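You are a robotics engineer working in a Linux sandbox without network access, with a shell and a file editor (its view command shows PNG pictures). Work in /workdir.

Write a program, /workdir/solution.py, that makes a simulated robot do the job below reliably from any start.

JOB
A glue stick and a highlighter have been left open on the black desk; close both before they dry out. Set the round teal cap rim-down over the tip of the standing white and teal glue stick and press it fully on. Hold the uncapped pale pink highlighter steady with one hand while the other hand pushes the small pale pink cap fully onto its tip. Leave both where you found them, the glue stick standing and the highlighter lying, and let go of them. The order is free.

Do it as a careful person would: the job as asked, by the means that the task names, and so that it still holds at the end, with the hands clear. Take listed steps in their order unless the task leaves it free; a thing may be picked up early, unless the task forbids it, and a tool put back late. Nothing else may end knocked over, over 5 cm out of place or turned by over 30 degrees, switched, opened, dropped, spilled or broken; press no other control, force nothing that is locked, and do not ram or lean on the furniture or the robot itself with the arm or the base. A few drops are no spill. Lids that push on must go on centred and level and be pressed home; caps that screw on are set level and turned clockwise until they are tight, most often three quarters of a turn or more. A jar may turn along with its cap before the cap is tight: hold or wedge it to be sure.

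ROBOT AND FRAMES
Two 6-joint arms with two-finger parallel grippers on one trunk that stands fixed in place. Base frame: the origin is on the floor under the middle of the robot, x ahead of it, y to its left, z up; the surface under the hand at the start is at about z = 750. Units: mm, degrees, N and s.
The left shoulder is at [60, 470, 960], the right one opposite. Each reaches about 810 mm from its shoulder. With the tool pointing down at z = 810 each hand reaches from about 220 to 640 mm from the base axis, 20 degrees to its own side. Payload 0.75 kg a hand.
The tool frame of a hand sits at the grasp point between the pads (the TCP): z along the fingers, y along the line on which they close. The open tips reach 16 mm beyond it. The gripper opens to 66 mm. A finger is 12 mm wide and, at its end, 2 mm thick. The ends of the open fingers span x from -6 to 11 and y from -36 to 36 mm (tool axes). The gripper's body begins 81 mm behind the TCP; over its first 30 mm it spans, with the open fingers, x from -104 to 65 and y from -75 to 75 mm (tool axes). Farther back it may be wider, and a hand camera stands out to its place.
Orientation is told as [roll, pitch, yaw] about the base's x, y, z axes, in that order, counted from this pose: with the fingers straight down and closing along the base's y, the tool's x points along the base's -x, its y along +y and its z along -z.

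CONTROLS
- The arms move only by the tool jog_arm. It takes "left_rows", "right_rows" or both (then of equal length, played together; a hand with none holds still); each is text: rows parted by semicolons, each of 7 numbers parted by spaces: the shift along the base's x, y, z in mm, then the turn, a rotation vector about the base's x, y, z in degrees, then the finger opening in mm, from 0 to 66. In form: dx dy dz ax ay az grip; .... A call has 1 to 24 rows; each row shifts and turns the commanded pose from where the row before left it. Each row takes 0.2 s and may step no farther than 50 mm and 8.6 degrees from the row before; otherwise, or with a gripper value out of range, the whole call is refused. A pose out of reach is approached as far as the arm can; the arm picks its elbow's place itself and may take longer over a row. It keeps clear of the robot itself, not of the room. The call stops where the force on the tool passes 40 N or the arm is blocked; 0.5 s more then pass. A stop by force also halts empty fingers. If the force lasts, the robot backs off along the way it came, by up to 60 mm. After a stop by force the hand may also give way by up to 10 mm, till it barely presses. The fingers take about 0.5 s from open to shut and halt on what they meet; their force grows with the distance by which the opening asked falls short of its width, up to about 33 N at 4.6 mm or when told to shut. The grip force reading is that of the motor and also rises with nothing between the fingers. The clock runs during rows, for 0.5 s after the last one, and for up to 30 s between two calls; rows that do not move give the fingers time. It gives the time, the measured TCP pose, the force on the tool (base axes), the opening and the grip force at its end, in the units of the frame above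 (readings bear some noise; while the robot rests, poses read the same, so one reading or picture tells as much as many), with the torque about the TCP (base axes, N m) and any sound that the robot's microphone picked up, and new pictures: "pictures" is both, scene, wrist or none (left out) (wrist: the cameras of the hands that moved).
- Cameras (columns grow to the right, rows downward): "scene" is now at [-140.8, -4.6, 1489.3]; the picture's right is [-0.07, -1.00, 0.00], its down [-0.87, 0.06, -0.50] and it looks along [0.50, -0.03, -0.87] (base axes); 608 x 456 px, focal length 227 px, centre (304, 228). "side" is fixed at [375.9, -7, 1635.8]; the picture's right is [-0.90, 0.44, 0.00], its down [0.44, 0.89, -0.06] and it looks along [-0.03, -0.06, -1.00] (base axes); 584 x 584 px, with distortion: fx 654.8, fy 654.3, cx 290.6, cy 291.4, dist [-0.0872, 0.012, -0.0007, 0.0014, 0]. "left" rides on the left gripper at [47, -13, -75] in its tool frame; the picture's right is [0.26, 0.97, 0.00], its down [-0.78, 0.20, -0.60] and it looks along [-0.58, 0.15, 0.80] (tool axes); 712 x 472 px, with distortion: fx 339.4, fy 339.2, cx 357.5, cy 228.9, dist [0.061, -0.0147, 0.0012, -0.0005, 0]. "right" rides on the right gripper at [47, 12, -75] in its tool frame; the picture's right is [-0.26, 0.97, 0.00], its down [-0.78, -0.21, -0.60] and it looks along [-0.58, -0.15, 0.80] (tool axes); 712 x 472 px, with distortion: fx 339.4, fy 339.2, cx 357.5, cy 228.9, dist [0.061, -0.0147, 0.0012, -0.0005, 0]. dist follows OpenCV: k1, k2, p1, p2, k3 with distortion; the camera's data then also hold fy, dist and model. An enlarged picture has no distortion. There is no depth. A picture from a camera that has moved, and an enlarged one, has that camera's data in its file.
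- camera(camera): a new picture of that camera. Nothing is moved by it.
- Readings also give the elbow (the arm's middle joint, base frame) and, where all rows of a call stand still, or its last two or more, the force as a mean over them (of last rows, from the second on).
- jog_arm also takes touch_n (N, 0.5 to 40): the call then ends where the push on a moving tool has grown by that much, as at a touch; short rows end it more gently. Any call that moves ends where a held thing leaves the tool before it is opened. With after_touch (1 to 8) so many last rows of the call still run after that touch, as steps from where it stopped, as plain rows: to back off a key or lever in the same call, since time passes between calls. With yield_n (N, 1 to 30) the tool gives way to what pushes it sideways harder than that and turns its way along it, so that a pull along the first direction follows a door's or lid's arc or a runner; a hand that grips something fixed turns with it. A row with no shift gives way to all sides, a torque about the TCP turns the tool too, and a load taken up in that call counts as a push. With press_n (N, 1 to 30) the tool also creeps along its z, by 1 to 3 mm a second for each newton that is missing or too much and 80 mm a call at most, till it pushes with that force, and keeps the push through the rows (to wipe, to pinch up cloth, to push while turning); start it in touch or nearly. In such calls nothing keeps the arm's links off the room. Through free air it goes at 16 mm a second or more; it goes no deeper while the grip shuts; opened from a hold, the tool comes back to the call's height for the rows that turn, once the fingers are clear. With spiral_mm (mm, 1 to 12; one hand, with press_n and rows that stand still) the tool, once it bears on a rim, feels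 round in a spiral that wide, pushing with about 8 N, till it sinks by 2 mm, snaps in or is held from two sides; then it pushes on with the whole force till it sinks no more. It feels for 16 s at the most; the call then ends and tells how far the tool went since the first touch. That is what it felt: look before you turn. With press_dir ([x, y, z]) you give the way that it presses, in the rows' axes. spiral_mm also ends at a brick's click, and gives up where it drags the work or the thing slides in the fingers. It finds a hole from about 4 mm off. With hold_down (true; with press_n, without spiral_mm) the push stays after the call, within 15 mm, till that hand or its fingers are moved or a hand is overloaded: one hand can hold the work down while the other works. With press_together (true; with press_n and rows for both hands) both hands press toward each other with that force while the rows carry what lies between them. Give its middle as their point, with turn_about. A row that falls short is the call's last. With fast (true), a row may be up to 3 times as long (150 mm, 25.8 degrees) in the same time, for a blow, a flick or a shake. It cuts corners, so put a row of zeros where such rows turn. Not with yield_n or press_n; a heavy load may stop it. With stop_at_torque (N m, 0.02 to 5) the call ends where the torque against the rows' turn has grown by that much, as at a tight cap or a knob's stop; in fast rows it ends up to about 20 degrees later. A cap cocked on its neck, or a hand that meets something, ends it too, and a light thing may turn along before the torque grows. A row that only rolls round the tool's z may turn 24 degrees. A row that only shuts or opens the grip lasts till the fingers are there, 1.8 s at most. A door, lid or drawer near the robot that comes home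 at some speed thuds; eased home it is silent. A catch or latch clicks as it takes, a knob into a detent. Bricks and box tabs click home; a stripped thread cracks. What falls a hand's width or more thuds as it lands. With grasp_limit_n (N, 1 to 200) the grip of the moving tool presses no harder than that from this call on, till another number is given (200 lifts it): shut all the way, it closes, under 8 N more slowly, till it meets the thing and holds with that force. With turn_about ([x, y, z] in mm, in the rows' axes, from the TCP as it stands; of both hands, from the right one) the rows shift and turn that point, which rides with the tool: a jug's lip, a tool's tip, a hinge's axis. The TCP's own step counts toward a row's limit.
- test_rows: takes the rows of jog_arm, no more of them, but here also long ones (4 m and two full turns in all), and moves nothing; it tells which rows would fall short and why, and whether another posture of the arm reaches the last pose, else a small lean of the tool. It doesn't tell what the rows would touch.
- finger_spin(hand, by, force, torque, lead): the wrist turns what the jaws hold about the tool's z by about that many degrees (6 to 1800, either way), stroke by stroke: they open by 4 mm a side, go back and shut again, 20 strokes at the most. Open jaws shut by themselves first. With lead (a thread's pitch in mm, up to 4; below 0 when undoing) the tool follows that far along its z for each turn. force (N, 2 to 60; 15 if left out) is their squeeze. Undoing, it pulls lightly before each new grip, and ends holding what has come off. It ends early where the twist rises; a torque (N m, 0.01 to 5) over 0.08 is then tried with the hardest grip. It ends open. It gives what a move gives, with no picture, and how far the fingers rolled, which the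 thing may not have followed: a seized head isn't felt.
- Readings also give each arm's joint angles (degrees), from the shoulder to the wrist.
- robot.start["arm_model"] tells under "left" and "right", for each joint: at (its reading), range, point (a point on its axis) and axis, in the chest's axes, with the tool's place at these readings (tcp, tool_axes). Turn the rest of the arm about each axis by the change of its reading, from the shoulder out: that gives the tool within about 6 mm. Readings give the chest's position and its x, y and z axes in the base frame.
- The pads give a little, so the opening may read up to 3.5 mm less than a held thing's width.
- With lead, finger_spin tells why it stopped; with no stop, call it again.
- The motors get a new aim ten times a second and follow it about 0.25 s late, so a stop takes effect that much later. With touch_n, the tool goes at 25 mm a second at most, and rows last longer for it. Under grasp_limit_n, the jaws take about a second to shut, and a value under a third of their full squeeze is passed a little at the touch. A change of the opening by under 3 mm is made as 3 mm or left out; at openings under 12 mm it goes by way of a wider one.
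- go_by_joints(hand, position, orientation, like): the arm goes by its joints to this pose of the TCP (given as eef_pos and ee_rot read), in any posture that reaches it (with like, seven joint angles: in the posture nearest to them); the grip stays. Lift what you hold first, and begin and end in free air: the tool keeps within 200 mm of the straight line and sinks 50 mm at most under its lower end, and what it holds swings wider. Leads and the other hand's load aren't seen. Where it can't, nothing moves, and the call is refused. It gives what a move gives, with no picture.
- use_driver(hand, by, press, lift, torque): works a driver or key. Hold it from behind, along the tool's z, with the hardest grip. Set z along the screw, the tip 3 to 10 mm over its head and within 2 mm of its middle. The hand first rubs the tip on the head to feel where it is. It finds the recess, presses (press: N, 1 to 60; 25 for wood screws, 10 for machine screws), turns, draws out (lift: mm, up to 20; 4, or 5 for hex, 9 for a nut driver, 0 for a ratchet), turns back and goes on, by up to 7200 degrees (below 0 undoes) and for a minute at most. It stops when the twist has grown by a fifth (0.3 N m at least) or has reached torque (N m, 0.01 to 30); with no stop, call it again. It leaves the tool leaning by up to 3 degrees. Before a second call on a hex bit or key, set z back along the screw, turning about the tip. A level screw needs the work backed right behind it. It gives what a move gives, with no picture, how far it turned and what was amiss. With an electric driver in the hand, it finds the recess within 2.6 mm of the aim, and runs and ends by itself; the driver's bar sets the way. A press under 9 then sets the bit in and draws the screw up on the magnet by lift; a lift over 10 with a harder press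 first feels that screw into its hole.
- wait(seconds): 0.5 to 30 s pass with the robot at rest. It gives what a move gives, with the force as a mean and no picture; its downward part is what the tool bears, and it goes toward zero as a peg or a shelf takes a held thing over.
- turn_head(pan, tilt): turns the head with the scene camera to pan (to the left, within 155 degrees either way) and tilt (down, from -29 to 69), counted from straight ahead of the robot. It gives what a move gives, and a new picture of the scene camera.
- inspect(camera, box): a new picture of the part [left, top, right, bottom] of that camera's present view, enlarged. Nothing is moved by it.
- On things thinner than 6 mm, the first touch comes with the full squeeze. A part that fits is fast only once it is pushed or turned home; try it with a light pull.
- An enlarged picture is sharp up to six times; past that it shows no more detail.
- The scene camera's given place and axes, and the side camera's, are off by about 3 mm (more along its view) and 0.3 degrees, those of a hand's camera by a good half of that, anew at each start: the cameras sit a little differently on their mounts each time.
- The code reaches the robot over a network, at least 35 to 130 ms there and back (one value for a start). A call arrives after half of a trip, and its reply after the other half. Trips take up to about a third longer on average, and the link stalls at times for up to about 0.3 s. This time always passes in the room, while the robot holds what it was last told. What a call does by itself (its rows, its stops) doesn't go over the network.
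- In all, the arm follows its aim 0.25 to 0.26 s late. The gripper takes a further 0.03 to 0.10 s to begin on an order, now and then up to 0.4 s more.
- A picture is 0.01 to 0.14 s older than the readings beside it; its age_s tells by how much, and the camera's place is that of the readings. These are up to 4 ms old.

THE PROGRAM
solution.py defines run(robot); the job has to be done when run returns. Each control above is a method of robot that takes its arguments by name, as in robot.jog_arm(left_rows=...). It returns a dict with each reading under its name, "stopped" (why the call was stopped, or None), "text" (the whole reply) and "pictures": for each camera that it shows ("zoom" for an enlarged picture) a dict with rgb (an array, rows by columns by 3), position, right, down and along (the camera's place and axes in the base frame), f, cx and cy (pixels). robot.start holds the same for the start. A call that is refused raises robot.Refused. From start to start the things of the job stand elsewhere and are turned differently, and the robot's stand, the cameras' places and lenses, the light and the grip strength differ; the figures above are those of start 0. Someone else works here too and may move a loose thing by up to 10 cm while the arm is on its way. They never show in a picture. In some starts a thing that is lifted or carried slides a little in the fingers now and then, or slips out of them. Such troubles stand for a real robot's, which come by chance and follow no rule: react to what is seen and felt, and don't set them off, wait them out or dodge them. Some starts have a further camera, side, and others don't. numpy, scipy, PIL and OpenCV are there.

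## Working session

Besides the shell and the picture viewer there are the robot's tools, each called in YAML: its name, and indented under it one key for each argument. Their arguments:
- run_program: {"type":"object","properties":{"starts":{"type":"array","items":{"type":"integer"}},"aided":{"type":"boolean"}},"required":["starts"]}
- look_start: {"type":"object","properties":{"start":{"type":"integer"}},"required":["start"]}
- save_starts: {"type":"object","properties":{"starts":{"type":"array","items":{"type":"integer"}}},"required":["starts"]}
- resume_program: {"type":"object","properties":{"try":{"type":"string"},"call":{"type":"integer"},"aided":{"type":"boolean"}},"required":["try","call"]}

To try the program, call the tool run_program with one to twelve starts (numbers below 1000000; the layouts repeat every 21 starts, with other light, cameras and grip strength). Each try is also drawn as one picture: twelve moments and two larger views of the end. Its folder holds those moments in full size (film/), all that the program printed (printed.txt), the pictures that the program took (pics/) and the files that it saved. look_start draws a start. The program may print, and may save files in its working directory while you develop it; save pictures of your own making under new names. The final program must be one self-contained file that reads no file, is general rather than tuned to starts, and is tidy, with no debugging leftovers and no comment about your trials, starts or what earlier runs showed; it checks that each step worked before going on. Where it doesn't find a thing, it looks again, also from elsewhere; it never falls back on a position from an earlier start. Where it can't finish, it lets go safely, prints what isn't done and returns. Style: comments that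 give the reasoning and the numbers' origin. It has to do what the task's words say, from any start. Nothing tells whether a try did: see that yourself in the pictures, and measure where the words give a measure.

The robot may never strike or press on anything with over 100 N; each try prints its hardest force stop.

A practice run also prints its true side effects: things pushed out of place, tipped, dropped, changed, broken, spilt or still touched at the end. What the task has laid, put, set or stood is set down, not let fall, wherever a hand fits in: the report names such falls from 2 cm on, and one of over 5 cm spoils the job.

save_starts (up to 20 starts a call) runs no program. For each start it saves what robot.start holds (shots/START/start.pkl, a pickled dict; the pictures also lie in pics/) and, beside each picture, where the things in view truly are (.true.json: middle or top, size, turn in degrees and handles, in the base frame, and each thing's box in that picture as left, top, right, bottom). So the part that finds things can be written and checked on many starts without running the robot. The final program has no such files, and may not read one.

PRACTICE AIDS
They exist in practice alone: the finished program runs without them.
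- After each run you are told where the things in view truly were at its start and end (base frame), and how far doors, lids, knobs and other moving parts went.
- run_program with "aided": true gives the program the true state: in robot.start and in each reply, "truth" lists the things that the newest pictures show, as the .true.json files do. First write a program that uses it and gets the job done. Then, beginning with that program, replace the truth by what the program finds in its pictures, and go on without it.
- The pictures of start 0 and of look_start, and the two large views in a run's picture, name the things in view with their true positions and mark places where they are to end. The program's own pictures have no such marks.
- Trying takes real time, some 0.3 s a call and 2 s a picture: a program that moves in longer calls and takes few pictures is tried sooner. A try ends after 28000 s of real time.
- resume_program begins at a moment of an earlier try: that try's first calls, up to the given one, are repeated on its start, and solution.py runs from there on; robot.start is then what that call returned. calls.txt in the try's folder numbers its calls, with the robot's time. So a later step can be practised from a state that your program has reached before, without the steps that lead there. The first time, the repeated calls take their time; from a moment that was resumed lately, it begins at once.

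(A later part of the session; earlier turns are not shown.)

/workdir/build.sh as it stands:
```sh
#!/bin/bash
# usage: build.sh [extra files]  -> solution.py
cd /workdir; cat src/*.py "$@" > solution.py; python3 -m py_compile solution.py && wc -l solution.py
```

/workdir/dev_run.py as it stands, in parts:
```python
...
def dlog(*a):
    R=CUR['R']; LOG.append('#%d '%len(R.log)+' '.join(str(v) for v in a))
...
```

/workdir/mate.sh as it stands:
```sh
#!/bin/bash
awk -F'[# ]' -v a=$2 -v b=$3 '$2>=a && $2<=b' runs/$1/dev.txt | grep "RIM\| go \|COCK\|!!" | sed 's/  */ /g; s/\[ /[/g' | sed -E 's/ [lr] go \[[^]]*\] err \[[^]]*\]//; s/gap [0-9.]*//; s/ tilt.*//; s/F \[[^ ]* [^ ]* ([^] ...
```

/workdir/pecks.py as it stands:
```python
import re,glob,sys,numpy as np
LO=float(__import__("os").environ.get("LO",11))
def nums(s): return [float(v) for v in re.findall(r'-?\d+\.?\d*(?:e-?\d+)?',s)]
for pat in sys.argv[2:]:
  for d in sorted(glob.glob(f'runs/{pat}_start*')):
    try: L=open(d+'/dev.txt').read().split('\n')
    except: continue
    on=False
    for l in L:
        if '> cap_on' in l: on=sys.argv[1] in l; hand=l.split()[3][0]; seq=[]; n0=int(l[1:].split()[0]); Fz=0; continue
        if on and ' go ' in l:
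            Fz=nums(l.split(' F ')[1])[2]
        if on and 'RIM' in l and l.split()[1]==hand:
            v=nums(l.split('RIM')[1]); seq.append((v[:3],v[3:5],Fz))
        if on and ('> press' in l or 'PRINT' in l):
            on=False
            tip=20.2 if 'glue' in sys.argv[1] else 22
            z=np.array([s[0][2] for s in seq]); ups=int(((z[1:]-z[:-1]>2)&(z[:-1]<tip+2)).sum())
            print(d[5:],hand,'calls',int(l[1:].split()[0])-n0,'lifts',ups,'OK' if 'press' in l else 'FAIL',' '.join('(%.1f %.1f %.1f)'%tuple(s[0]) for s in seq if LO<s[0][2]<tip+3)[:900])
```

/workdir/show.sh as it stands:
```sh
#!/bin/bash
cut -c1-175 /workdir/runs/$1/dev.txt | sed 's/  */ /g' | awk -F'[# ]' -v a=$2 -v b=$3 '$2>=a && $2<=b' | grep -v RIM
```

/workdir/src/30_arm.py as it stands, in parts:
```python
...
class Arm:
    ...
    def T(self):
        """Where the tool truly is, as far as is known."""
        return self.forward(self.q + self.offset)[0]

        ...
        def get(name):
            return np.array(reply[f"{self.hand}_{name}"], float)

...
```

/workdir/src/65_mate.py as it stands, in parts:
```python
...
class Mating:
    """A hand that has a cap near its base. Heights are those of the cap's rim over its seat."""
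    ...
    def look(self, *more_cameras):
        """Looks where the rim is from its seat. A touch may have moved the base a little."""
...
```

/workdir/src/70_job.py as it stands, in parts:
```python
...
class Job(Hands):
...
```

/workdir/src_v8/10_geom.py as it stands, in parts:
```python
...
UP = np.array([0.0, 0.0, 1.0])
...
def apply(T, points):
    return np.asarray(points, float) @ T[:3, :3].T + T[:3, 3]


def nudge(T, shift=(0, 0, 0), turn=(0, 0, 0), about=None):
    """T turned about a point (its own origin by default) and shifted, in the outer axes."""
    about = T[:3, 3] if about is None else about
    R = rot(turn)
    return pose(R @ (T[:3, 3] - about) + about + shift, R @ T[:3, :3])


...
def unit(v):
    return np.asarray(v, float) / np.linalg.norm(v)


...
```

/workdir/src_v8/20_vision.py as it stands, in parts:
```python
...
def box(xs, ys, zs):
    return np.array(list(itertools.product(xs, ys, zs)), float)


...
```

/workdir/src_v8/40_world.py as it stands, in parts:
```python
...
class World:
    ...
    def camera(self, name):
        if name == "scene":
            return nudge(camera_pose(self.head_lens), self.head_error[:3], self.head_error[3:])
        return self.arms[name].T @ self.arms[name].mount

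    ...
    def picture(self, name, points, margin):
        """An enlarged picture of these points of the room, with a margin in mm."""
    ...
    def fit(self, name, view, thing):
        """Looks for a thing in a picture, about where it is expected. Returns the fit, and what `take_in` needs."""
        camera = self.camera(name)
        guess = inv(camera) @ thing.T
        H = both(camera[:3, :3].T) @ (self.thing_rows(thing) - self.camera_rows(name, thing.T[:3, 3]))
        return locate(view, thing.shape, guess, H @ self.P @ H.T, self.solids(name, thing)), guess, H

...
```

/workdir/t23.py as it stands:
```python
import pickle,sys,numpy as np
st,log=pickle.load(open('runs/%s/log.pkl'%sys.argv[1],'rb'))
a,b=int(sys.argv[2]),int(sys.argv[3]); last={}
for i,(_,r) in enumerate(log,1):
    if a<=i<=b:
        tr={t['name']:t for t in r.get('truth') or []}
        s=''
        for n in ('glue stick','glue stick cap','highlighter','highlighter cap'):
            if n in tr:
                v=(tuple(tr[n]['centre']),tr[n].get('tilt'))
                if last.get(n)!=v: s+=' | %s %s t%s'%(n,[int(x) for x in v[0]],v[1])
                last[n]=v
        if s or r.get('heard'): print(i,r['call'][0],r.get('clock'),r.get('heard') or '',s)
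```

run_program:
  starts: [70,63,65,72]
  aided: true

```text
start 70: the program ran to its end; ended at 550 s after 320 calls; force stops 0; side effects: none; picture: runs/038_start70/film.png
truly, at the start (base frame, mm): glue stick middle [396.0, -3.0, 791.0], turned -84.0 degrees; highlighter middle [258.0, -81.0, 756.0], turned -45.0 degrees; bead bracelet middle [450.0, -200.0, 755.0], turned -135.0 degrees; glue stick cap middle [417.0, 78.0, 767.0], turned -135.0 degrees; highlighter cap middle [311.0, -71.0, 768.0], turned -135.0 degrees; flower ruler middle [442.0, -266.0, 751.0], turned -134.0 degrees; review notepad middle [372.0, -305.0, 752.0], turned -134.0 degrees; reading sticker middle [504.0, -158.0, 750.0], turned -135.0 degrees; bouquet sticker middle [502.0, -242.0, 750.0], turned -135.0 degrees; library card sticker middle [542.0, -203.0, 750.0], turned -135.0 degrees; dark rose sticker middle [470.0, -349.0, 750.0], turned -135.0 degrees; blossom note pack middle [556.0, -105.0, 751.0], turned -135.0 degrees; cushion sticker middle [441.0, -387.0, 750.0], turned -135.0 degrees; book coaster middle [533.0, -347.0, 752.0], turned -135.0 degrees; chilli sticker sheet middle [296.0, -395.0, 750.0], its own corners [[275.0, -289.0, 750.0], [189.0, -377.0, 751.0], [318.0, -502.0, 750.0], [404.0, -413.0, 750.0]], 100% lying open; potion sticker middle [596.0, -221.0, 750.0], turned -135.0 degrees
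truly, at the end (base frame, mm): glue stick middle [398.0, -4.0, 791.0], turned -84.0 degrees; highlighter middle [258.0, -81.0, 756.0], turned -45.0 degrees; chilli sticker sheet middle [296.0, -395.0, 750.0], its own corners [[275.0, -289.0, 750.0], [189.0, -377.0, 751.0], [318.0, -502.0, 750.0], [404.0, -413.0, 750.0]], 100% lying open; review notepad middle [372.0, -305.0, 752.0], turned -134.0 degrees; tube cap middle [281.0, -457.0, 764.0], turned 42.0 degrees; hand cream tube middle [317.0, -499.0, 760.0], turned 42.0 degrees; cushion sticker middle [441.0, -387.0, 750.0], turned -135.0 degrees; flower ruler middle [442.0, -266.0, 751.0], turned -134.0 degrees; eye patch sachet middle [201.0, -463.0, 754.0], turned -130.0 degrees; dark rose sticker middle [470.0, -349.0, 750.0], turned -135.0 degrees; bead bracelet middle [450.0, -200.0, 755.0], turned -135.0 degrees; tweezer arm middle [468.0, -443.0, 754.0], turned to -0.0 degrees (shut 0.0, open 3.0); tweezers middle [469.0, -449.0, 751.0], turned -42.0 degrees; rose bookmark middle [459.0, -469.0, 751.0], its own corners [[415.0, -401.0, 751.0], [387.0, -431.0, 750.0], [503.0, -537.0, 750.0], [530.0, -506.0, 750.0]], 100% lying open; index tab pack middle [416.0, -520.0, 751.0], turned -136.0 degrees; lip mask sachet middle [288.0, -549.0, 752.0], turned -134.0 degrees
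truly, parts that move: tweezer arm turns from 0 (shut) to 3 (open) degrees: -0 at the start, -0 to -0 on the way, -0 at the end
#37 Beginning anew: the teal cap slipped out of the left hand.
#209 Beginning anew: the pink cap slipped out of the left hand.
#221 Beginning anew: there is no safe way to take the pink cap.
#230 Beginning anew: there is no safe way to take the pink cap.
#239 Beginning anew: there is no safe way to take the pink cap.
#248 Beginning anew: there is no safe way to take the pink cap.
#257 Beginning anew: there is no safe way to take the pink cap.
#266 Beginning anew: there is no safe way to take the pink cap.
#275 Beginning anew: there is no safe way to take the pink cap.
#284 Beginning anew: there is no safe way to take the pink cap.
#293 Beginning anew: there is no safe way to take the pink cap.
#302 Beginning anew: there is no safe way to take the pink cap.
#311 Beginning anew: there is no safe way to take the pink cap.
#320 Not done: the highlighter is not closed.
real 976s cpu 417s

start 63: the program ran to its end; ended at 298 s after 301 calls; force stops 0; side effects: none; picture: runs/038_start63/film.png
truly, at the start (base frame, mm): glue stick middle [494.0, -74.0, 791.0], turned 92.0 degrees; highlighter middle [364.0, -116.0, 756.0], turned -45.0 degrees; highlighter cap middle [417.0, -106.0, 768.0], turned -135.0 degrees; glue stick cap middle [523.0, 42.0, 767.0], turned -135.0 degrees; bead bracelet middle [556.0, -236.0, 755.0], turned -135.0 degrees; review notepad middle [478.0, -340.0, 752.0], turned -134.0 degrees; flower ruler middle [548.0, -302.0, 751.0], turned -134.0 degrees; reading sticker middle [610.0, -194.0, 750.0], turned -135.0 degrees; chilli sticker sheet middle [402.0, -430.0, 750.0], its own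 corners [[381.0, -324.0, 750.0], [295.0, -413.0, 751.0], [424.0, -537.0, 750.0], [510.0, -448.0, 750.0]], 100% lying open; bouquet sticker middle [608.0, -277.0, 750.0], turned -135.0 degrees; library card sticker middle [648.0, -239.0, 750.0], turned -135.0 degrees; blossom note pack middle [662.0, -140.0, 751.0], turned -135.0 degrees; dark rose sticker middle [576.0, -384.0, 750.0], turned -135.0 degrees; cushion sticker middle [547.0, -422.0, 750.0], turned -135.0 degrees; tube cap middle [387.0, -492.0, 764.0], turned 42.0 degrees; eye patch sachet middle [307.0, -498.0, 754.0], turned -130.0 degrees
truly, at the end (base frame, mm): glue stick middle [493.0, -72.0, 791.0], turned 92.0 degrees; highlighter middle [363.0, -117.0, 756.0], turned -45.0 degrees; chilli sticker sheet middle [402.0, -430.0, 750.0], its own corners [[381.0, -324.0, 750.0], [295.0, -413.0, 751.0], [424.0, -537.0, 750.0], [510.0, -448.0, 750.0]], 100% lying open; review notepad middle [478.0, -340.0, 752.0], turned -134.0 degrees; tube cap middle [387.0, -492.0, 764.0], turned 42.0 degrees; eye patch sachet middle [307.0, -498.0, 754.0], turned -130.0 degrees; hand cream tube middle [424.0, -534.0, 760.0], turned 42.0 degrees; flower ruler middle [548.0, -302.0, 751.0], turned -134.0 degrees; glue stick cap middle [493.0, -72.0, 830.0], turned 20.0 degrees; face mask sachet middle [251.0, -568.0, 751.0], turned -133.0 degrees; bead bracelet middle [556.0, -236.0, 755.0], turned -135.0 degrees; cushion sticker middle [547.0, -422.0, 750.0], turned -135.0 degrees; highlighter cap middle [414.0, -67.0, 756.0], turned 135.0 degrees; dark rose sticker middle [576.0, -384.0, 750.0], turned -135.0 degrees; lip mask sachet middle [394.0, -584.0, 752.0], turned -134.0 degrees; bouquet sticker middle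 [608.0, -277.0, 750.0], turned -135.0 degrees
truly, parts that move: tweezer arm turns from 0 (shut) to 3 (open) degrees: -0 at the start, -0 to -0 on the way, -0 at the end; ink pad lid turns from 0 (shut) to 180 (open) degrees: 180 at the start, 180 to 180 on the way, 180 at the end
#36 Beginning anew: the teal cap slipped out of the left hand.
#171 Beginning anew: the pink cap slipped out of the left hand.
real 476s cpu 70s

start 65: the program ran to its end; ended at 992 s after 1193 calls; force stops 0; side effects: none; picture: runs/038_start65/film.png
truly, at the start (base frame, mm): glue stick middle [570.0, -66.0, 791.0], turned -123.0 degrees; highlighter middle [364.0, -116.0, 756.0], turned -45.0 degrees; glue stick cap middle [523.0, 43.0, 767.0], turned -135.0 degrees; highlighter cap middle [417.0, -106.0, 768.0], turned -135.0 degrees; review notepad middle [479.0, -340.0, 752.0], turned -134.0 degrees; bead bracelet middle [556.0, -236.0, 755.0], turned -135.0 degrees; chilli sticker sheet middle [402.0, -430.0, 750.0], its own corners [[381.0, -324.0, 750.0], [295.0, -413.0, 751.0], [424.0, -537.0, 750.0], [510.0, -448.0, 750.0]], 100% lying open; flower ruler middle [548.0, -302.0, 751.0], turned -134.0 degrees; tube cap middle [387.0, -492.0, 764.0], turned 42.0 degrees; eye patch sachet middle [307.0, -498.0, 754.0], turned -130.0 degrees; bouquet sticker middle [608.0, -277.0, 750.0], turned -135.0 degrees; reading sticker middle [610.0, -193.0, 750.0], turned -135.0 degrees; dark rose sticker middle [576.0, -384.0, 750.0], turned -135.0 degrees; cushion sticker middle [547.0, -422.0, 750.0], turned -135.0 degrees; hand cream tube middle [424.0, -534.0, 760.0], turned 42.0 degrees; library card sticker middle [648.0, -238.0, 750.0], turned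 -135.0 degrees
truly, at the end (base frame, mm): glue stick middle [572.0, -65.0, 791.0], turned -123.0 degrees; highlighter middle [364.0, -116.0, 756.0], turned -45.0 degrees; chilli sticker sheet middle [402.0, -430.0, 750.0], its own corners [[381.0, -324.0, 750.0], [295.0, -413.0, 751.0], [424.0, -537.0, 750.0], [510.0, -448.0, 750.0]], 100% lying open; tube cap middle [387.0, -492.0, 764.0], turned 42.0 degrees; eye patch sachet middle [307.0, -498.0, 754.0], turned -130.0 degrees; review notepad middle [479.0, -340.0, 752.0], turned -134.0 degrees; hand cream tube middle [424.0, -534.0, 760.0], turned 42.0 degrees; face mask sachet middle [251.0, -568.0, 751.0], turned -133.0 degrees; flower ruler middle [548.0, -302.0, 751.0], turned -134.0 degrees; highlighter cap middle [411.0, -91.0, 764.0], turned -128.0 degrees; cushion sticker middle [547.0, -422.0, 750.0], turned -135.0 degrees; bead bracelet middle [556.0, -236.0, 755.0], turned -135.0 degrees; lip mask sachet middle [394.0, -584.0, 752.0], turned -134.0 degrees; dark rose sticker middle [576.0, -384.0, 750.0], turned -135.0 degrees; index tab pack middle [522.0, -556.0, 751.0], turned -136.0 degrees; tweezer arm middle [574.0, -479.0, 754.0], turned to -0.0 degrees (shut 0.0, open 3.0)
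truly, parts that move: tweezer arm turns from 0 (shut) to 3 (open) degrees: -0 at the start, -0 to -0 on the way, -0 at the end
#38 Beginning anew: the teal cap slipped out of the right hand.
#220 Beginning anew: the pink cap slipped out of the left hand.
#305 Beginning anew: the pink cap is nowhere to be seen.
#387 Beginning anew: the pink cap is nowhere to be seen.
#467 Beginning anew: the pink cap is nowhere to be seen.
#549 Beginning anew: the pink cap is nowhere to be seen.
#630 Beginning anew: the pink cap is nowhere to be seen.
#710 Beginning anew: the pink cap is nowhere to be seen.
#790 Beginning anew: the pink cap is nowhere to be seen.
#872 Beginning anew: the pink cap is nowhere to be seen.
#952 Beginning anew: the pink cap is nowhere to be seen.
#1032 Beginning anew: the pink cap is nowhere to be seen.
#1112 Beginning anew: the pink cap is nowhere to be seen.
#1192 Not done: the highlighter is not closed.
real 2013s cpu 708s

start 72: the program ran to its end; ended at 600 s after 730 calls; force stops 0; side effects: none; picture: runs/038_start72/film.png
truly, at the start (base frame, mm): glue stick middle [531.0, -23.0, 791.0], turned -115.0 degrees; highlighter middle [329.0, -81.0, 756.0], turned -45.0 degrees; highlighter cap middle [382.0, -71.0, 768.0], turned -135.0 degrees; glue stick cap middle [488.0, 78.0, 767.0], turned -135.0 degrees; review notepad middle [443.0, -305.0, 752.0], turned -134.0 degrees; bead bracelet middle [520.0, -200.0, 755.0], turned -135.0 degrees; flower ruler middle [513.0, -266.0, 751.0], turned -134.0 degrees; chilli sticker sheet middle [367.0, -395.0, 750.0], its own corners [[345.0, -289.0, 750.0], [260.0, -377.0, 751.0], [389.0, -502.0, 750.0], [474.0, -413.0, 750.0]], 100% lying open
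truly, at the end (base frame, mm): glue stick middle [533.0, -29.0, 791.0], turned -117.0 degrees; highlighter middle [330.0, -79.0, 756.0], turned -45.0 degrees; chilli sticker sheet middle [367.0, -395.0, 750.0], its own corners [[345.0, -289.0, 750.0], [260.0, -377.0, 751.0], [389.0, -502.0, 750.0], [474.0, -413.0, 750.0]], 100% lying open; tube cap middle [351.0, -457.0, 764.0], turned 42.0 degrees; review notepad middle [443.0, -305.0, 752.0], turned -134.0 degrees; eye patch sachet middle [272.0, -463.0, 754.0], turned -130.0 degrees; hand cream tube middle [388.0, -499.0, 760.0], turned 42.0 degrees; cushion sticker middle [511.0, -387.0, 750.0], turned -135.0 degrees; flower ruler middle [513.0, -266.0, 751.0], turned -134.0 degrees; face mask sachet middle [216.0, -533.0, 751.0], turned -133.0 degrees; lip mask sachet middle [359.0, -549.0, 752.0], turned -134.0 degrees; dark rose sticker middle [540.0, -349.0, 750.0], turned -135.0 degrees; bead bracelet middle [520.0, -200.0, 755.0], turned -135.0 degrees; index tab pack middle [487.0, -520.0, 751.0], turned -136.0 degrees; tweezer arm middle [538.0, -443.0, 754.0], turned to -0.0 degrees (shut 0.0, open 3.0); tweezers middle [539.0, -449.0, 751.0], turned -42.0 degrees
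truly, parts that move: tweezer arm turns from 0 (shut) to 3 (open) degrees: -0 at the start, -0 to -0 on the way, -0 at the end; ink pad lid turns from 0 (shut) to 180 (open) degrees: 180 at the start, 180 to 180 on the way, 180 at the end
#35 Beginning anew: the teal cap slipped out of the left hand.
#438 Beginning anew: the teal cap does not go onto the glue stick.
#592 Beginning anew: the pink cap slipped out of the left hand.
real 1059s cpu 154s
```

```bash
cd /workdir && for d in runs/0[23]*; do dr=$(grep -c "DROP" $d/dev.txt 2>/dev/null); s=$(grep -o "the [a-z ]* slipped" $d/printed.txt | sort | uniq -c | tr -s ' \n' ' '); [ -n "$s" ] && echo "$d drops=$dr $s"; done; python3 t23.py 038_start70 207 222 | cut -c1-220; python3 t23.py 038_start65 219 230 | cut -c1-220; python3 pecks.py glue 038 | cut -c1-1000; python3 bias2.py 038
```

```text
runs/021_start7 drops=0  1 the highlighter slipped 
runs/021_start9 drops=0  1 the highlighter slipped 
runs/024_start16 drops=4  2 the pink cap slipped 2 the teal cap slipped 
runs/024_start17 drops=4  2 the pink cap slipped 2 the teal cap slipped 
runs/024_start18 drops=4  3 the pink cap slipped 1 the teal cap slipped 
runs/024_start19 drops=4  1 the highlighter slipped 2 the pink cap slipped 2 the teal cap slipped 
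runs/025_start17 drops=0  1 the highlighter slipped 
runs/025_start21 drops=0  3 the highlighter slipped 
runs/025_start22 drops=0  4 the highlighter slipped 
runs/027_start21 drops=0  1 the highlighter slipped 
runs/027_start27 drops=0  1 the highlighter slipped 
runs/030_start38 drops=0  1 the highlighter slipped 
runs/032_start37 drops=0  1 the highlighter slipped 
runs/036_start66 drops=0  2 the highlighter slipped 
runs/037_start61 drops=0  1 the highlighter slipped 
runs/037_start62 drops=0  1 the highlighter slipped 
runs/038_start63 drops=2  1 the pink cap slipped 1 the teal cap slipped 
runs/038_start65 drops=2  1 the pink cap slipped 1 the teal cap slipped 
runs/038_start70 drops=2  1 the pink cap slipped 1 the teal cap slipped 
runs/038_start72 drops=2  1 the pink cap slipped 1 the teal cap slipped 
207 jog_arm 220.0   | glue stick [398, -4, 791] t0 | glue stick cap [398, -4, 830] t0 | highlighter [258, -81, 756] t90 | highlighter cap [314, -76, 847] t9
208 jog_arm 221.4   | highlighter cap [334, -95, 756] t90
219 jog_arm 256.4   | glue stick [572, -65, 791] t0 | glue stick cap [572, -65, 830] t0 | highlighter [364, -116, 756] t90 | highlighter cap [411, -91, 764] t63
038_start63 l calls 4 lifts 0 FAIL 
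038_start63 l calls 57 lifts 3 OK (-0.5 1.8 20.0) (0.8 -0.2 19.7) (1.0 -0.2 19.8) (-1.6 0.3 21.1) (-1.3 0.2 19.8) (0.3 -0.2 19.7) (-0.4 0.9 19.8) (-0.8 1.1 15.1)
038_start65 r calls 4 lifts 0 FAIL 
038_start65 r calls 41 lifts 0 OK (1.0 -0.6 21.5) (-0.2 0.1 17.6) (-1.2 1.0 13.4) (-0.1 0.5 11.2)
038_start70 l calls 4 lifts 0 FAIL 
038_start70 l calls 26 lifts 0 OK (0.4 0.5 21.8) (0.1 -0.1 17.1) (0.2 0.6 11.6)
038_start72 l calls 4 lifts 0 FAIL 
band 1 in          1 seen [-0.98 -0.02 19.8 ] sd [0. 0.] pred [-1.06 -0.2 ] [0. 0.] Fz 5.2
band 1 stuck       35 seen [-0.08  0.11 20.04] sd [0.82 1.21] pred [-0.09  0.07] [0.78 1.16] Fz 5.2
band 2 in          1 seen [ 1.11  1.57 20.5 ] sd [0. 0.] pred [0.96 1.  ] [0. 0.] Fz 7.2
band 2 stuck       28 seen [ 0.06 -0.16 19.85] sd [0.68 0.98] pred [ 0.08 -0.45] [0.74 1.01] Fz 6.4
entered after 0    3 seen [-0.55  0.04 16.63] sd [0.84 0.22] pred [-0.57 -0.15] [0.99 0.45] Fz 5.2
entered after 1    1 seen [-1.33 -0.31 15.1 ] sd [0. 0.] pred [-1.35 -0.62] [0. 0.] Fz 3.3
free align         54 seen [-0.23  0.01 26.21] sd [1.   0.97] pred [-0.17  0.19] [0.99 0.9 ] Fz -3.9
free step          53 seen [ 0.14 -0.12 24.05] sd [0.85 1.09] pred [ 0.1  -0.12] [0.83 1.08] Fz 4.2Traceback (most recent call last):
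  File "/workdir/pecks.py", line 12, in <module>
    Fz=nums(l.split(' F ')[1])[2]
            ~~~~~~~~~~~~~~^^^
IndexError: list index out of range
```

```bash
cd /workdir && sed -i "s/if on and ' go ' in l:/if on and ' go ' in l and ' F ' in l:/" pecks.py && python3 pecks.py glue 038 | grep start72; grep "^#[0-9]* > \|swung" runs/038_start72/dev.txt | awk -F'[# ]' '$2<560' | grep -v "travel\|watch" | cut -c1-130; ./mate.sh 038_start72 100 200
```

```text
038_start72 l calls 4 lifts 0 FAIL 
038_start72 l calls 364 lifts 28 FAIL (-0.4 0.7 22.0) (0.5 0.5 20.5) (-0.4 -0.4 19.6) (0.3 -0.8 22.5) (1.4 -1.0 19.9) (0.6 -1.3 20.1) (0.1 0.4 23.0) (-0.3 -0.7 19.7) (-0.8 -0.3 19.8) (-0.2 -0.3 21.8) (-0.2 -1.2 20.0) (0.2 -1.6 20.0) (-0.1 0.5 21.9) (0.8 -0.2 19.7) (0.4 0.4 19.7) (-1.2 -0.3 19.6) (-0.8 -0.5 19.6) (0.3 0.6 20.5) (-0.2 -0.1 19.9) (1.2 0.4 20.5) (1.0 0.4 19.9) (-0.4 0.0 22.4) (-0.1 -0.8 19.7) (-0.7 -0.7 19.9) (-1.3 2.2 19.8) (-0.3 -1.0 20.9) (0.3 -1.6 20.7) (0.4 -1.8 20.8) (0.3 -1.3 20.9) (-1.2 1.1 20.8) (0.2 0.3 20.3) (0.7 -0.4 19.9) (-0.7 0.7 22.8) (0.4 0.4 19.8) (0.4 -0.1 19.7) (0.6 1.1 20.5) (0.8 0.7 19.7) (-0.6 1.3 19.9) (-0.5 1.3 19.7) (-1.2 -1.9 20.2) (0.1 -2.2 19.8) (0.1 0.1 19.8) (1.0 0.3 20.3) (-1.0 0.5 21.0) (-0.4 0.2 20.2) (0.2 -0.5 19.8) (0.2 0.1 23.1) (-0.3 1.9 22.6) (-0.0 0.0 20.5) (0.2 -1.0 19.8) (0.2 1.4 21.1) (0.2 1.3 19.6) (-0.3 0.9 19.8) (-0.1 -2.1 22.2) (-1.2 -0.7 20.1) (-1.3 -1.3 20.1) (1.3
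038_start72 l calls 57 lifts 2 OK (0.1 -0.2 19.8) (0.3 -0.3 19.9) (0.2 0.9 22.9) (-0.1 1.2 19.8) (-0.2 0.6 19.6) (0.2 0.0 22.5) (-1.3 1.2 15.2) (-0.5 -0.7 11.9)
#2   l swung [300.7 328.9 994.4] q [ 30.5 -19.1 122.8  -0.2  67.9   0.3] off [0. 0. 0. 0. 0. 0.] t 2.7
#4   r swung [ 300.  -328.4  993.5] q [ 30.5 -19.1 123.    0.1  67.7   0.8] off [0. 0. 0. 0. 0. 0.] t 5.3
#4 > survey
#11 > close_glue
#11 > pick left teal cap
#15   l swung [495.  137.3 846.8] q [  23.8   43.2   74.5   45.5   64.4 -102.4] off [0. 0. 0. 0. 0. 0.] t 22.0
#31 > cap_on left glue stick
#31 > bring left
#35 > recover
#39   l swung [ 306.1  324.5 1014.9] q [ 30.2 -21.4 122.2  -1.   66.9  -3. ] off [ 0.1  0.9 -1.9  1.3  2.   2.5] t 40.4
#39 > survey
#51 > close_glue
#51 > pick left teal cap
#55   l swung [536.  157.3 851.5] q [22.8 50.3 55.8 30.5 75.4 60.6] off [ 0.2  1.  -2.   1.3  1.9  2.6] t 57.8
#74 > cap_on left glue stick
#74 > bring left
#78   l swung [448.9 -11.8 923.8] q [ 64.   37.3  80.  -72.6  44.7  98.5] off [ 0.2  1.2 -2.   0.2  2.8  2.1] t 75.7
#438 > recover
#438 > survey
#440 > put_back left
#440 > bring left
#444   l swung [520.9 109.6 907.8] q [28.4 46.8 52.4 30.9 76.1 70. ] off [-0.9  1.  -2.1  2.3  2.5  0.2] t 337.5
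#448 > lower left
#457 > let_go left
#463   l swung [ 305.6  327.4 1014.7] q [ 29.9 -21.6 122.4  -0.2  66.6  -1.6] off [ 0.2  1.1 -2.   0.3  2.7  2.1] t 355.2
#463 > survey
#475 > close_glue
#475 > pick left teal cap
#479   l swung [540.8 156.1 851.7] q [22.6 51.8 52.9 31.5 76.1 61.5] off [ 0.2  1.1 -2.   0.3  2.7  2. ] t 372.7
#495 > cap_on left glue stick
#495 > bring left
#501   l swung [456.4   9.2 933.8] q [ 58.   27.9  95.4  91.1 -30.2 -74.6] off [-0.1  1.5 -2.4  0.8  3.   1.2] t 389.7
#552 > press
#559 > let_go left
#100 l RIM [0.8 -1.2 31.2]|#101 Fz -2.1 rim [0.9 -1.4 31.3] |#102 l RIM [1. -1.3 31.3]|#103 Fz 1.6 rim [-0.4 1.5 25.6] |#104 l RIM [-0.4 1.6 25.7]|#105 Fz 4.3 rim [-0.3 0.6 22.2] |#106 l RIM [-0.4 0.7 22. ]|#107 Fz 6.7 rim [0.3 0.4 19.7] |#108 l RIM [0.5 0.5 20.5]|#109 Fz 6.9 rim [-1.2 -2. 20.2] |#110 l RIM [-0.4 -0.4 19.6]|#111 Fz -9. rim [-1.9 0. 23.2] |#112 Fz 3.3 rim [-1.3 0.6 26.6] |#113 Fz 3.7 rim [0.4 1. 26.4] |#114 l RIM [-0.5 -0.5 26.7]|#115 Fz 4.1 rim [0.1 -0.7 22.2] |#116 l RIM [0.3 -0.8 22.5]|#117 Fz 4.4 rim [1.4 -1. 20.1] |#118 l RIM [1.4 -1. 19.9]|#119 Fz 0.4 rim [1. -1. 19.9] |#120 l RIM [0.6 -1.3 20.1]|#121 Fz -7.7 rim [0.2 -1.6 23.1] |#122 Fz -8.6 rim [-0.1 -1.1 22.4] |#123 Fz -7. rim [0. 0.3 23.4] |#124 l RIM [0.1 0.4 23. ]|#125 Fz 5.6 rim [0.4 -1.1 23.2] |#126 l RIM [0.6 -1.1 23.3]|#127 Fz 4.6 rim [-0.4 -0.7 19.5] |#128 l RIM [-0.3 -0.7 19.7]|#129 Fz 7. rim [-0.6 -0.2 19.6] |#130 l RIM [-0.8 -0.3 19.8]|#131 Fz -6.7 rim [-0.6 -0.9 26.3] |#132 Fz -6.3 rim [0.7 0.5 26.8] |#133 Fz 2.2 rim [0.5 0.7 27.2] |#134 l RIM [0.6 0.8 27.1]|#135 Fz 3.9 rim [-0.1 0. 28.1] |#136 Fz 4.4 rim [-0.3 0.5 26.1] |#137 l RIM [-0.3 0.6 26.1]|#138 Fz 3.3 rim [-0.1 -0.1 21.7] |#139 l RIM [-0.2 -0.3 21.8]|#140 Fz 4.6 rim [0.2 -1.2 20. ] |#141 l RIM [-0.2 -1.2 20.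 ]|#142 Fz 7.5 rim [0.3 -1.9 20.1] |#143 l RIM [0.2 -1.6 20. ]|#144 Fz -8.2 rim [-1. -1.5 21.1] |#145 Fz -7.6 rim [-0.5 0.5 20.5] |#146 Fz -8.4 rim [-0.4 0.8 22. ] |#147 l RIM [-0.1 0.5 21.9]|#148 Fz 0.4 rim [0.7 -0.8 20. ] |#149 l RIM [0.8 -0.2 19.7]|#150 Fz 5.1 rim [0.2 0.7 19.4] |#151 l RIM [0.4 0.4 19.7]|#152 Fz -8. rim [0.5 -0.4 25. ] |#153 Fz -6.2 rim [0.8 1.1 25.9] |#154 Fz -6.6 rim [0.6 0.6 25.8] |#155 l RIM [0.3 0.3 25.6]|#156 Fz 4.1 rim [-1.3 -1.1 22.9] |#157 l RIM [-0.9 -0.9 23.4]|#158 Fz 5.2 rim [-0.9 -0.4 19.8] |#159 l RIM [-1.2 -0.3 19.6]|#160 Fz 6.1 rim [-0.6 -0.4 19.6] |#161 l RIM [-0.8 -0.5 19.6]|#162 Fz -9. rim [-2.1 -0.1 21.1] |#163 Fz -6.9 rim [0.2 0.1 25.8] |#164 Fz -7.2 rim [1.2 -0.8 28.6] |#165 l RIM [1. -1.1 28.6]|#166 Fz -6.1 rim [-1.4 -0.7 26.4] |#167 Fz -3.2 rim [-0.2 1.2 27.7] |#168 l RIM [-0.1 1.2 27.7]|#169 Fz -3.7 rim [1. 0.8 27. ] |#170 Fz -3. rim [0. 0.8 27.6] |#171 l RIM [-0. 0.9 27.6]|#172 Fz 4.5 rim [0.6 -1.1 28.4] |#173 l RIM [0.7 -1. 28.6]|#174 Fz 3.5 rim [-0.6 0.2 24.1] |#175 l RIM [-0.7 0.2 24. ]|#176 Fz 6.1 rim [0.1 0.6 19.7] |#177 l RIM [0.3 0.6 20.5]|#178 Fz 6.5 rim [-0. -0.7 20.5] |#179 l RIM [-0.2 -0.1 19.9]|#180 Fz -7.8 rim [0.2 0.8 24.7] |#181 Fz -5. rim [0. 1.5 27.1] |#182 Fz 2.7 rim [-0.4 0.3 28.3] |#183 l RIM [-0.6 -0.2 28.3]|#184 Fz 4.6 rim [-0.2 -1.4 27.2] |#185 l RIM [-0.1 -1.4 27.2]|#186 Fz 3.1 rim [0.6 0.3 23.4] |#187 l RIM [0.8 0.2 23.4]|#188 Fz 5. rim [0.8 0.2 19.7] |#189 l RIM [1.2 0.4 20.5]|#190 Fz 6.7 rim [1.1 0.2 20.4] |#191 l RIM [1. 0.4 19.9]|#192 Fz -7.9 rim [0.1 0.4 22.4] |#193 Fz -8.7 rim [0.2 -0. 23.5] |#194 Fz -7. rim [-0.1 0.3 23. ] |#195 l RIM [-0.4 0. 22.4]|#196 Fz 3.8 rim [-0. -0.7 19.6] |#197 l RIM [-0.1 -0.8 19.7]|#198 Fz 6.8 rim [-0.5 -0.4 19.6] |#199 l RIM [-0.7 -0.7 19.9]|#200 Fz -7. rim [-1.4 -1.8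 26.8] |
```

```bash
cd /workdir && python3 t23.py 038_start72 100 135 | cut -c1-120; ./show.sh 038_start72 74 130 | grep "ok \|NO " | cut -c1-150 | head -60; head -30 showfits.py
```

```text
100 inspect None   | glue stick [531, -23, 791] t0 | glue stick cap [533, -25, 861] t0 | highlighter [329, -81, 756] t90
103 jog_arm 93.2   | glue stick cap [531, -22, 855] t0
104 inspect None   | glue stick cap [531, -22, 855] t1
105 jog_arm 94.5   | glue stick cap [531, -23, 851] t0
107 jog_arm 95.9   | glue stick cap [532, -23, 849] t0
109 jog_arm 97.2   | glue stick [530, -25, 791] t2 | glue stick cap [530, -25, 849] t0
110 inspect None   | glue stick cap [530, -26, 849] t0
111 jog_arm 98.5   | glue stick [531, -24, 791] t1 | glue stick cap [529, -26, 852] t0
112 jog_arm 99.3   | glue stick [531, -23, 791] t0 | glue stick cap [529, -25, 856] t0
113 jog_arm 100.1   | glue stick cap [531, -25, 856] t1
115 jog_arm 101.8   | glue stick cap [532, -25, 852] t0
117 jog_arm 103.2   | glue stick cap [533, -24, 849] t1
119 jog_arm 104.5   | glue stick cap [532, -25, 849] t1
121 jog_arm 105.8   | glue stick cap [532, -25, 852] t1
122 jog_arm 106.6   | glue stick cap [532, -25, 852] t0
123 jog_arm 107.4   | glue stick cap [532, -23, 853] t0
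125 jog_arm 108.8   | glue stick cap [532, -24, 853] t1
126 inspect None   | glue stick cap [532, -24, 852] t1
127 jog_arm 110.1   | glue stick cap [531, -24, 849] t0
129 jog_arm 111.5   | glue stick [531, -23, 791] t1
131 jog_arm 112.8   | glue stick [531, -23, 791] t0 | glue stick cap [531, -24, 855] t1
132 jog_arm 113.7   | glue stick cap [532, -23, 856] t1
133 jog_arm 114.5   | glue stick cap [532, -22, 856] t0
134 inspect None   | glue stick cap [532, -23, 856] t0
135 jog_arm 115.8   | glue stick cap [531, -23, 857] t1
#74 l teal cap ok 0.91 n100 [-2.3 -0. -3.2] [-1.7 3.1 2.4] doubt [2.2 2. ] err [-4.9 -6.8 -0.9] tilt 90
#79 s glue stick NO 0.00 n100 [0. 0. 0.] [0. 0. 0.] doubt [1.9 0.2] err [-4.3 -6.8 0. ] tilt 0
#81 s highlighter ok 0.97 n100 [0.1 0.1 0.3] [-0.6 0.2 0.1] doubt [1.6 0.3] err [-4.4 -5.5 -0. ] tilt 90
#82 s pink cap ok 0.95 n100 [ 0. 0. -0.5] [-0.1 -0.1 -0.2] doubt [1.6 2.9] err [-4.7 -5.4 -0.1] tilt 0
#83 l teal cap ok 0.76 n100 [-0.1 -0. -0.4] [-0.5 3.4 0.1] doubt [1. 0.9] err [-11.1 -14. 2.3] tilt 2
#85 l teal cap ok 0.85 n100 [0. 0. 0.1] [ 1.1 -3.9 -0.1] doubt [0.9 0.9] err [-12.1 -14.8 2.1] tilt 2
#85 l glue stick ok 0.90 n100 [-11.4 2.1 -4. ] [-0.5 -1. -0.9] doubt [25.1 4. ] err [-4.2 -6.7 0. ] tilt 0
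#88 l teal cap ok 0.80 n100 [-0. 0. 0.1] [ 1.3 -5.7 -0.7] doubt [1. 1.] err [-6.4 -4.8 -1.7] tilt 1
#88 l glue stick ok 0.92 n100 [ 1.4 -1.2 -0.2] [-1. 2.2 -0. ] doubt [4.7 1.3] err [-4.3 -6.6 0. ] tilt 0
#91 l teal cap ok 0.80 n100 [-0. -0. 0.] [ 1.6 -6. -0.6] doubt [0.5 0.7] err [-5.4 -5.2 -1.2] tilt 0
#91 l glue stick ok 0.92 n100 [ 0.5 -0.1 -0.4] [-0. -0.5 -0.2] doubt [3. 0.8] err [-4.4 -6.5 0. ] tilt 0
#94 l teal cap ok 0.80 n100 [-0. 0. 0.] [-0.6 2.2 0.1] doubt [0.4 0.6] err [-6.1 -6.2 0. ] tilt 0
#94 l glue stick ok 0.90 n100 [-0.1 0. -0.2] [-1.3 4.1 0.2] doubt [1.5 0.6] err [-4.4 -6.5 0. ] tilt 0
#97 l teal cap ok 0.80 n100 [-0. -0. 0.] [ 0.3 -1.4 -0.2] doubt [0.3 0.5] err [-4.2 -5.4 0.6] tilt 1
#97 l glue stick ok 0.88 n100 [-0.4 0.2 0.1] [-1.1 5.5 0.3] doubt [1.2 0.5] err [-4.4 -6.5 0. ] tilt 0
#100 l teal cap ok 0.79 n100 [-0. -0. -0.] [-0.6 2.3 0.1] doubt [0.3 0.4] err [-5.9 -5.4 -0.7] tilt 0
#100 l glue stick ok 0.90 n100 [ 0.5 0.1 -0.3] [-1.4 4.6 0.5] doubt [1.2 0.5] err [-4.5 -6.4 0. ] tilt 0
#102 l teal cap ok 0.80 n100 [-0. -0. 0.] [-0.6 2.3 0.1] doubt [0.2 0.4] err [-5.7 -5.7 -0.4] tilt 0
#102 l glue stick ok 0.90 n100 [0.1 0. 0.1] [ 1.6 -6.8 -0.5] doubt [1. 0.5] err [-4.5 -6.4 0. ] tilt 0
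#104 l teal cap ok 0.80 n100 [-0. -0. -0.1] [-0.3 2.1 0.1] doubt [0.2 0.3] err [-5. -5.9 -0.1] tilt 1
#104 l glue stick ok 0.89 n100 [-0.2 -0.2 -0.4] [ 1.5 -4.3 -0.5] doubt [1.3 0.5] err [-4.5 -6.4 0. ] tilt 0
#106 l teal cap ok 0.76 n100 [-0. -0. 0.] [-0.6 2.3 0.1] doubt [0.2 0.3] err [-4.9 -5.8 0.5] tilt 0
#106 l glue stick ok 0.83 n100 [-0.3 0.1 0.3] [-0.7 1.9 0. ] doubt [1.5 0.5] err [-4.5 -6.4 0. ] tilt 0
#108 l teal cap ok 0.80 n100 [-0.1 -0. 0. ] [ 0.4 -1. -0.2] doubt [0.2 0.3] err [-5.3 -5.9 0. ] tilt 0
#108 l glue stick ok 0.69 n100 [ 0.3 -1. -0. ] [0. 0.3 0.2] doubt [1.4 0.5] err [-4.5 -6.5 0. ] tilt 0
#110 l teal cap ok 0.80 n100 [-0.2 -0. 0.1] [ 1.5 -5.1 -0.9] doubt [0.2 0.3] err [-4.8 -5.4 0.5] tilt 0
#110 l glue stick ok 0.71 n100 [-1. 0.4 0.4] [-0.8 -0.4 1.2] doubt [1.1 0.5] err [-3.6 -4.7 0. ] tilt 2
#114 l teal cap ok 0.78 n100 [-0.2 -0. -0. ] [ 1.6 -5.4 -1. ] doubt [0.2 0.3] err [-4.4 -4. -0.2] tilt 1
#114 l glue stick ok 0.86 n100 [1.2 0.1 0.2] [-0.1 2.2 -0.2] doubt [2.8 0.6] err [-4.6 -6.6 0. ] tilt 0
#116 l teal cap ok 0.78 n100 [-0.2 -0. -0. ] [ 1.6 -5.4 -1. ] doubt [0.2 0.3] err [-5.7 -5.5 -0.5] tilt 0
#116 l glue stick ok 0.80 n100 [-0.2 -0.1 -0.5] [ 0.1 -0.6 -0.4] doubt [1.7 0.5] err [-4.7 -6.6 0. ] tilt 0
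#118 l teal cap ok 0.80 n100 [-0.2 0. -0. ] [ 0.3 -1. -0.5] doubt [0.2 0.3] err [-5.4 -6.3 0.4] tilt 1
#118 l glue stick ok 0.74 n100 [-0.4 0.2 0.2] [-0.2 -0.1 -0.3] doubt [1.7 0.5] err [-4.7 -6.5 0. ] tilt 0
#120 l teal cap ok 0.79 n100 [-0.2 -0. 0. ] [ 1.6 -5.5 -0.9] doubt [0.1 0.2] err [-5.1 -5.5 0.2] tilt 1
#120 l glue stick ok 0.73 n100 [ 0.4 -0.5 0.8] [ 1.4 -5.9 -0.6] doubt [1.4 0.5] err [-4.7 -6.5 0. ] tilt 0
#124 l teal cap ok 0.79 n100 [-0.2 0. -0.1] [ 0.3 -1. -0.5] doubt [0.1 0.2] err [-5.9 -6.2 -0.3] tilt 0
#124 l glue stick ok 0.76 n100 [-0.4 0.5 -0.1] [ 0.2 -1.1 -0.2] doubt [1.8 0.5] err [-4.7 -6.5 0. ] tilt 0
#126 l teal cap ok 0.78 n100 [-0.2 -0. -0. ] [ 1.6 -5.7 -0.9] doubt [0.1 0.2] err [-5.7 -6.3 0.5] tilt 1
#126 l glue stick ok 0.80 n100 [-0. -0. -0.2] [ 0.5 -2.6 -0.4] doubt [1.5 0.5] err [-4.7 -6.5 0. ] tilt 0
#128 l teal cap ok 0.80 n100 [-0.3 0. -0.1] [ 0.3 -0.8 -0.4] doubt [0.1 0.2] err [-5.4 -6.2 -0.2] tilt 0
#128 l glue stick ok 0.71 n100 [-0.3 -0.4 0.2] [ 1.4 -5.9 -0.7] doubt [1.5 0.5] err [-4.8 -6.5 -0. ] tilt 0
#130 l teal cap ok 0.82 n100 [-0.2 -0. -0. ] [ 1.6 -5.4 -0.8] doubt [0.1 0.2] err [-5.7 -5.6 -0.1] tilt 0
#130 l glue stick ok 0.70 n100 [ 0.1 -0.7 0.7] [ 2.4 -9.3 -1.2] doubt [0.8 0.4] err [-4.7 -6.5 -0. ] tilt 1
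from devlib import *
# usage: showfits.py RUN cols scale n n n ...   (call numbers; none = all)
st,log=load(sys.argv[1]); want=[int(v) for v in sys.argv[4:]]; ims=[]
for k,(tag,r) in enumerate(log,1):
    if want and k not in want: continue
    for cam,p in r['pictures'].items():
        im=p['rgb'][...,::-1].copy()
        if 'fits' in r:
            v=View(p)
            for f in r['fits']:
                sh=Shape(f["shape"],"teal" in [c for c,_ in f["shape"]]); im=draw(v,sh,f['C'],f['solids'],im)
            if '-m' in __import__('os').environ.get('OPT',''):
                g=np.stack(np.meshgrid(np.arange(0,v.size[0],8),np.arange(0,v.size[1],8)),-1).reshape(-1,2)
                P=np.c_[(g-v.centre)/v.f,np.ones(len(g))]*400
                for u in g[hidden(P,r['fits'][0]['solids'][:4])]: im[u[1],u[0]]=(255,255,0)
        cv2.putText(im,'#%d '%k+' '.join('%.2f'%f['share'] for f in r.get('fits',[])),(5,22),0,0.8,(0,255,255),2); ims.append(im)
cv2.imwrite('my/a.png',mont(ims,int(sys.argv[2]),float(sys.argv[3])))
```

```bash
cd /workdir && python3 showfits.py 038_start72 3 0.7 72 88 106 108 179 191 && grep "END\|ends" runs/038_start72/dev.txt; ./mate.sh 038_start72 525 552
```

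```text
#51    END z 35.0 hole True
#51    ends teal cap [ 0.6  0.8 -0. ]
#475    END z 0.0 hole True
#475    ends teal cap [ 0.6  0.8 -0. ]
#602    ends pink cap [0. 0. 1.]
#525 Fz -10.2 rim [-0.4 -0.4 26. ] |#526 l RIM [-0.5 -0.3 26. ]|#527 Fz 4.2 rim [-0. -1.1 27. ] |#528 l RIM [0. -1. 27.2]|#529 Fz 3.8 rim [0.3 1.1 22.9] |#530 l RIM [0.2 0.9 22.9]|#531 Fz 6.1 rim [-0.3 1. 19.7] |#532 l RIM [-0.1 1.2 19.8]|#533 Fz 8.2 rim [-0.9 -0.3 19.7] |#534 l RIM [-0.2 0.6 19.6]|#535 Fz -8.3 rim [-0.5 1. 24.8] |#536 Fz -7.2 rim [-0.9 1.3 25.2] |#537 Fz -4.6 rim [0.2 0.4 28.3] |#538 l RIM [-0.6 -0.5 28.3]|#539 Fz 4. rim [0.8 -0. 27. ] |#540 l RIM [1. 0.1 26.9]|#541 Fz 4.9 rim [0.1 0.2 22.2] |#542 l RIM [0.2 0. 22.5]|#543 Fz 4. rim [-1.5 1.3 15.4] |#544 l RIM [-1.3 1.2 15.2]|#545 Fz 4.3 rim [-0.3 -0.7 11.9] |#546 l RIM [-0.5 -0.7 11.9]|#547 Fz 4.3 rim [0.3 -0.6 8.6] |#548 l RIM [0.3 -0.6 8.6]|#549 Fz 4. rim [-0.7 -0.3 4.4] |#550 l RIM [-0.7 -0.5 4.9]|#551 Fz 6.9 rim [-1.1 -0.1 1.6] |#552 l RIM [-0.5 0.9 1.4]|
```

View /workdir/my/a.png

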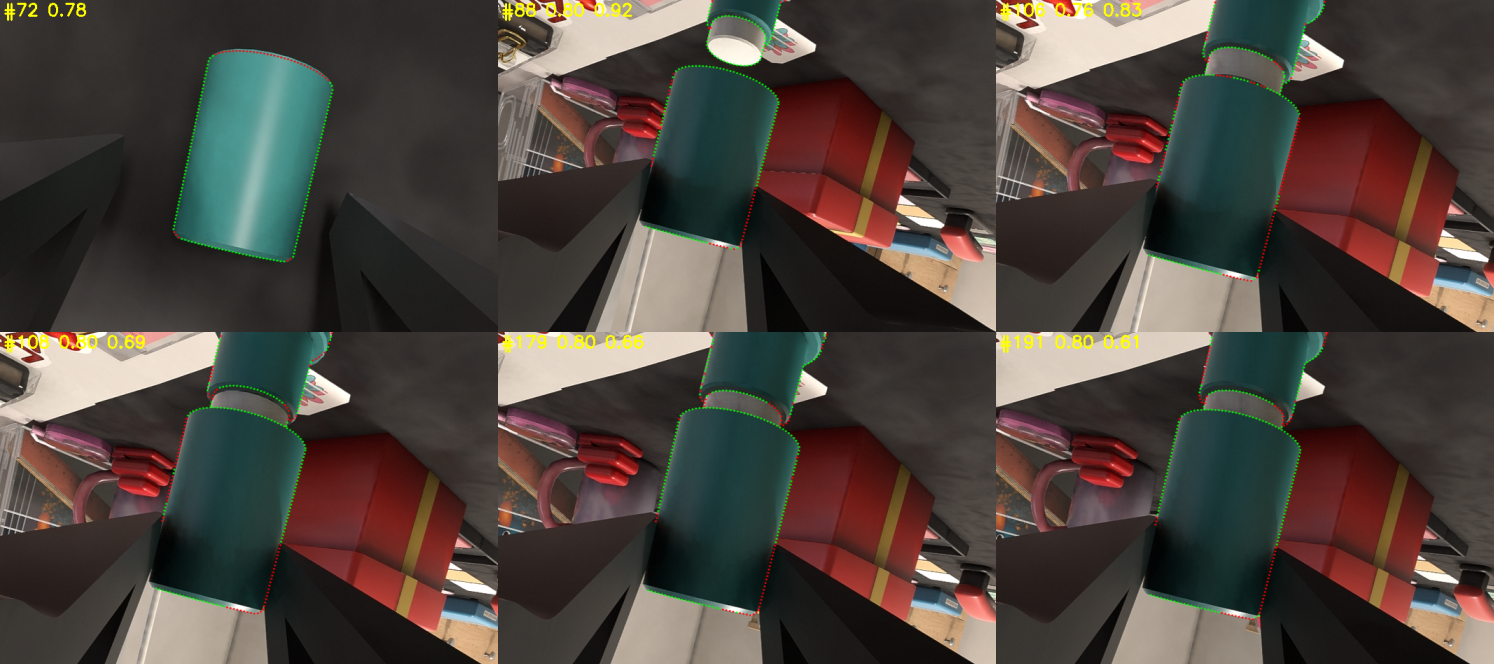

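```bash
cd /workdir && cat > dev_side.py <<'EOF'


_mlook=Mating.look
def side_look(s,*more):
    r=_mlook(s,*more); W=s.world
    if s.base is W.stick and 4<r[2]<34:
        other,=set(W.arms)-{s.arm.hand}
        cap,base=s.cap,s.base
        top=apply(base.T@s.seat,box((-9,9),(-9,9),(-25,s.tip))); near=np.vstack([apply(cap.T,cap.shape.bounds),top])
        if not CUR.get('sided'): W.look(other,[base]); W.look(other,[base]); CUR['sided']=1
        view=W.picture(other,near,8); cam=W.camera(other); d=[]; sh=[]
        for th,z in ((cap,3),(base,76)):
            CUR['fit']=[]; fit,guess,H=W.fit(other,view,th); _,spread,so,_=CUR['fit'][0]
            CUR['R'].log[-1][1].setdefault('fits',[]).append(dict(thing=th.name,cam=other,shape=th.shape.parts,guess=guess,spread=spread,C=fit.C,share=fit.share,solids=so,cov=fit.cov,ok=None,held=None))
            C=nudge(fit.C,fit.rest[:3],fit.rest[3:]) if fit.rest is not None else fit.C
            d.append(cam[:3,:3]@(apply(C,UP*z)-apply(guess,UP*z))); sh.append(fit.share)
        ray=unit(cap.T[:3,3]-cam[:3,3]); h=unit(np.cross(UP,ray)); f=unit(s.arm.T[:3,2]*[1,1,0]); h*=np.sign(h@f)
        dlog('   SIDE shares %.2f %.2f'%tuple(sh),'est %.1f'%((base.T[:3,:3]@r)@h),'seen %.1f'%((base.T[:3,:3]@r+d[0]-d[1])@h),'bias %.2f'%((d[0]-d[1])@h),'z %.1f'%r[2],'cos %.2f'%(h@f),'dist %d'%np.linalg.norm(cap.T[:3,3]-cam[:3,3]))
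    return r
Mating.look=side_look
def stop(s): raise RuntimeError('enough')
Job.close_highlighter=stop
EOF
./build.sh dev_run.py dev_side.py
```

```text
1740 solution.py
```

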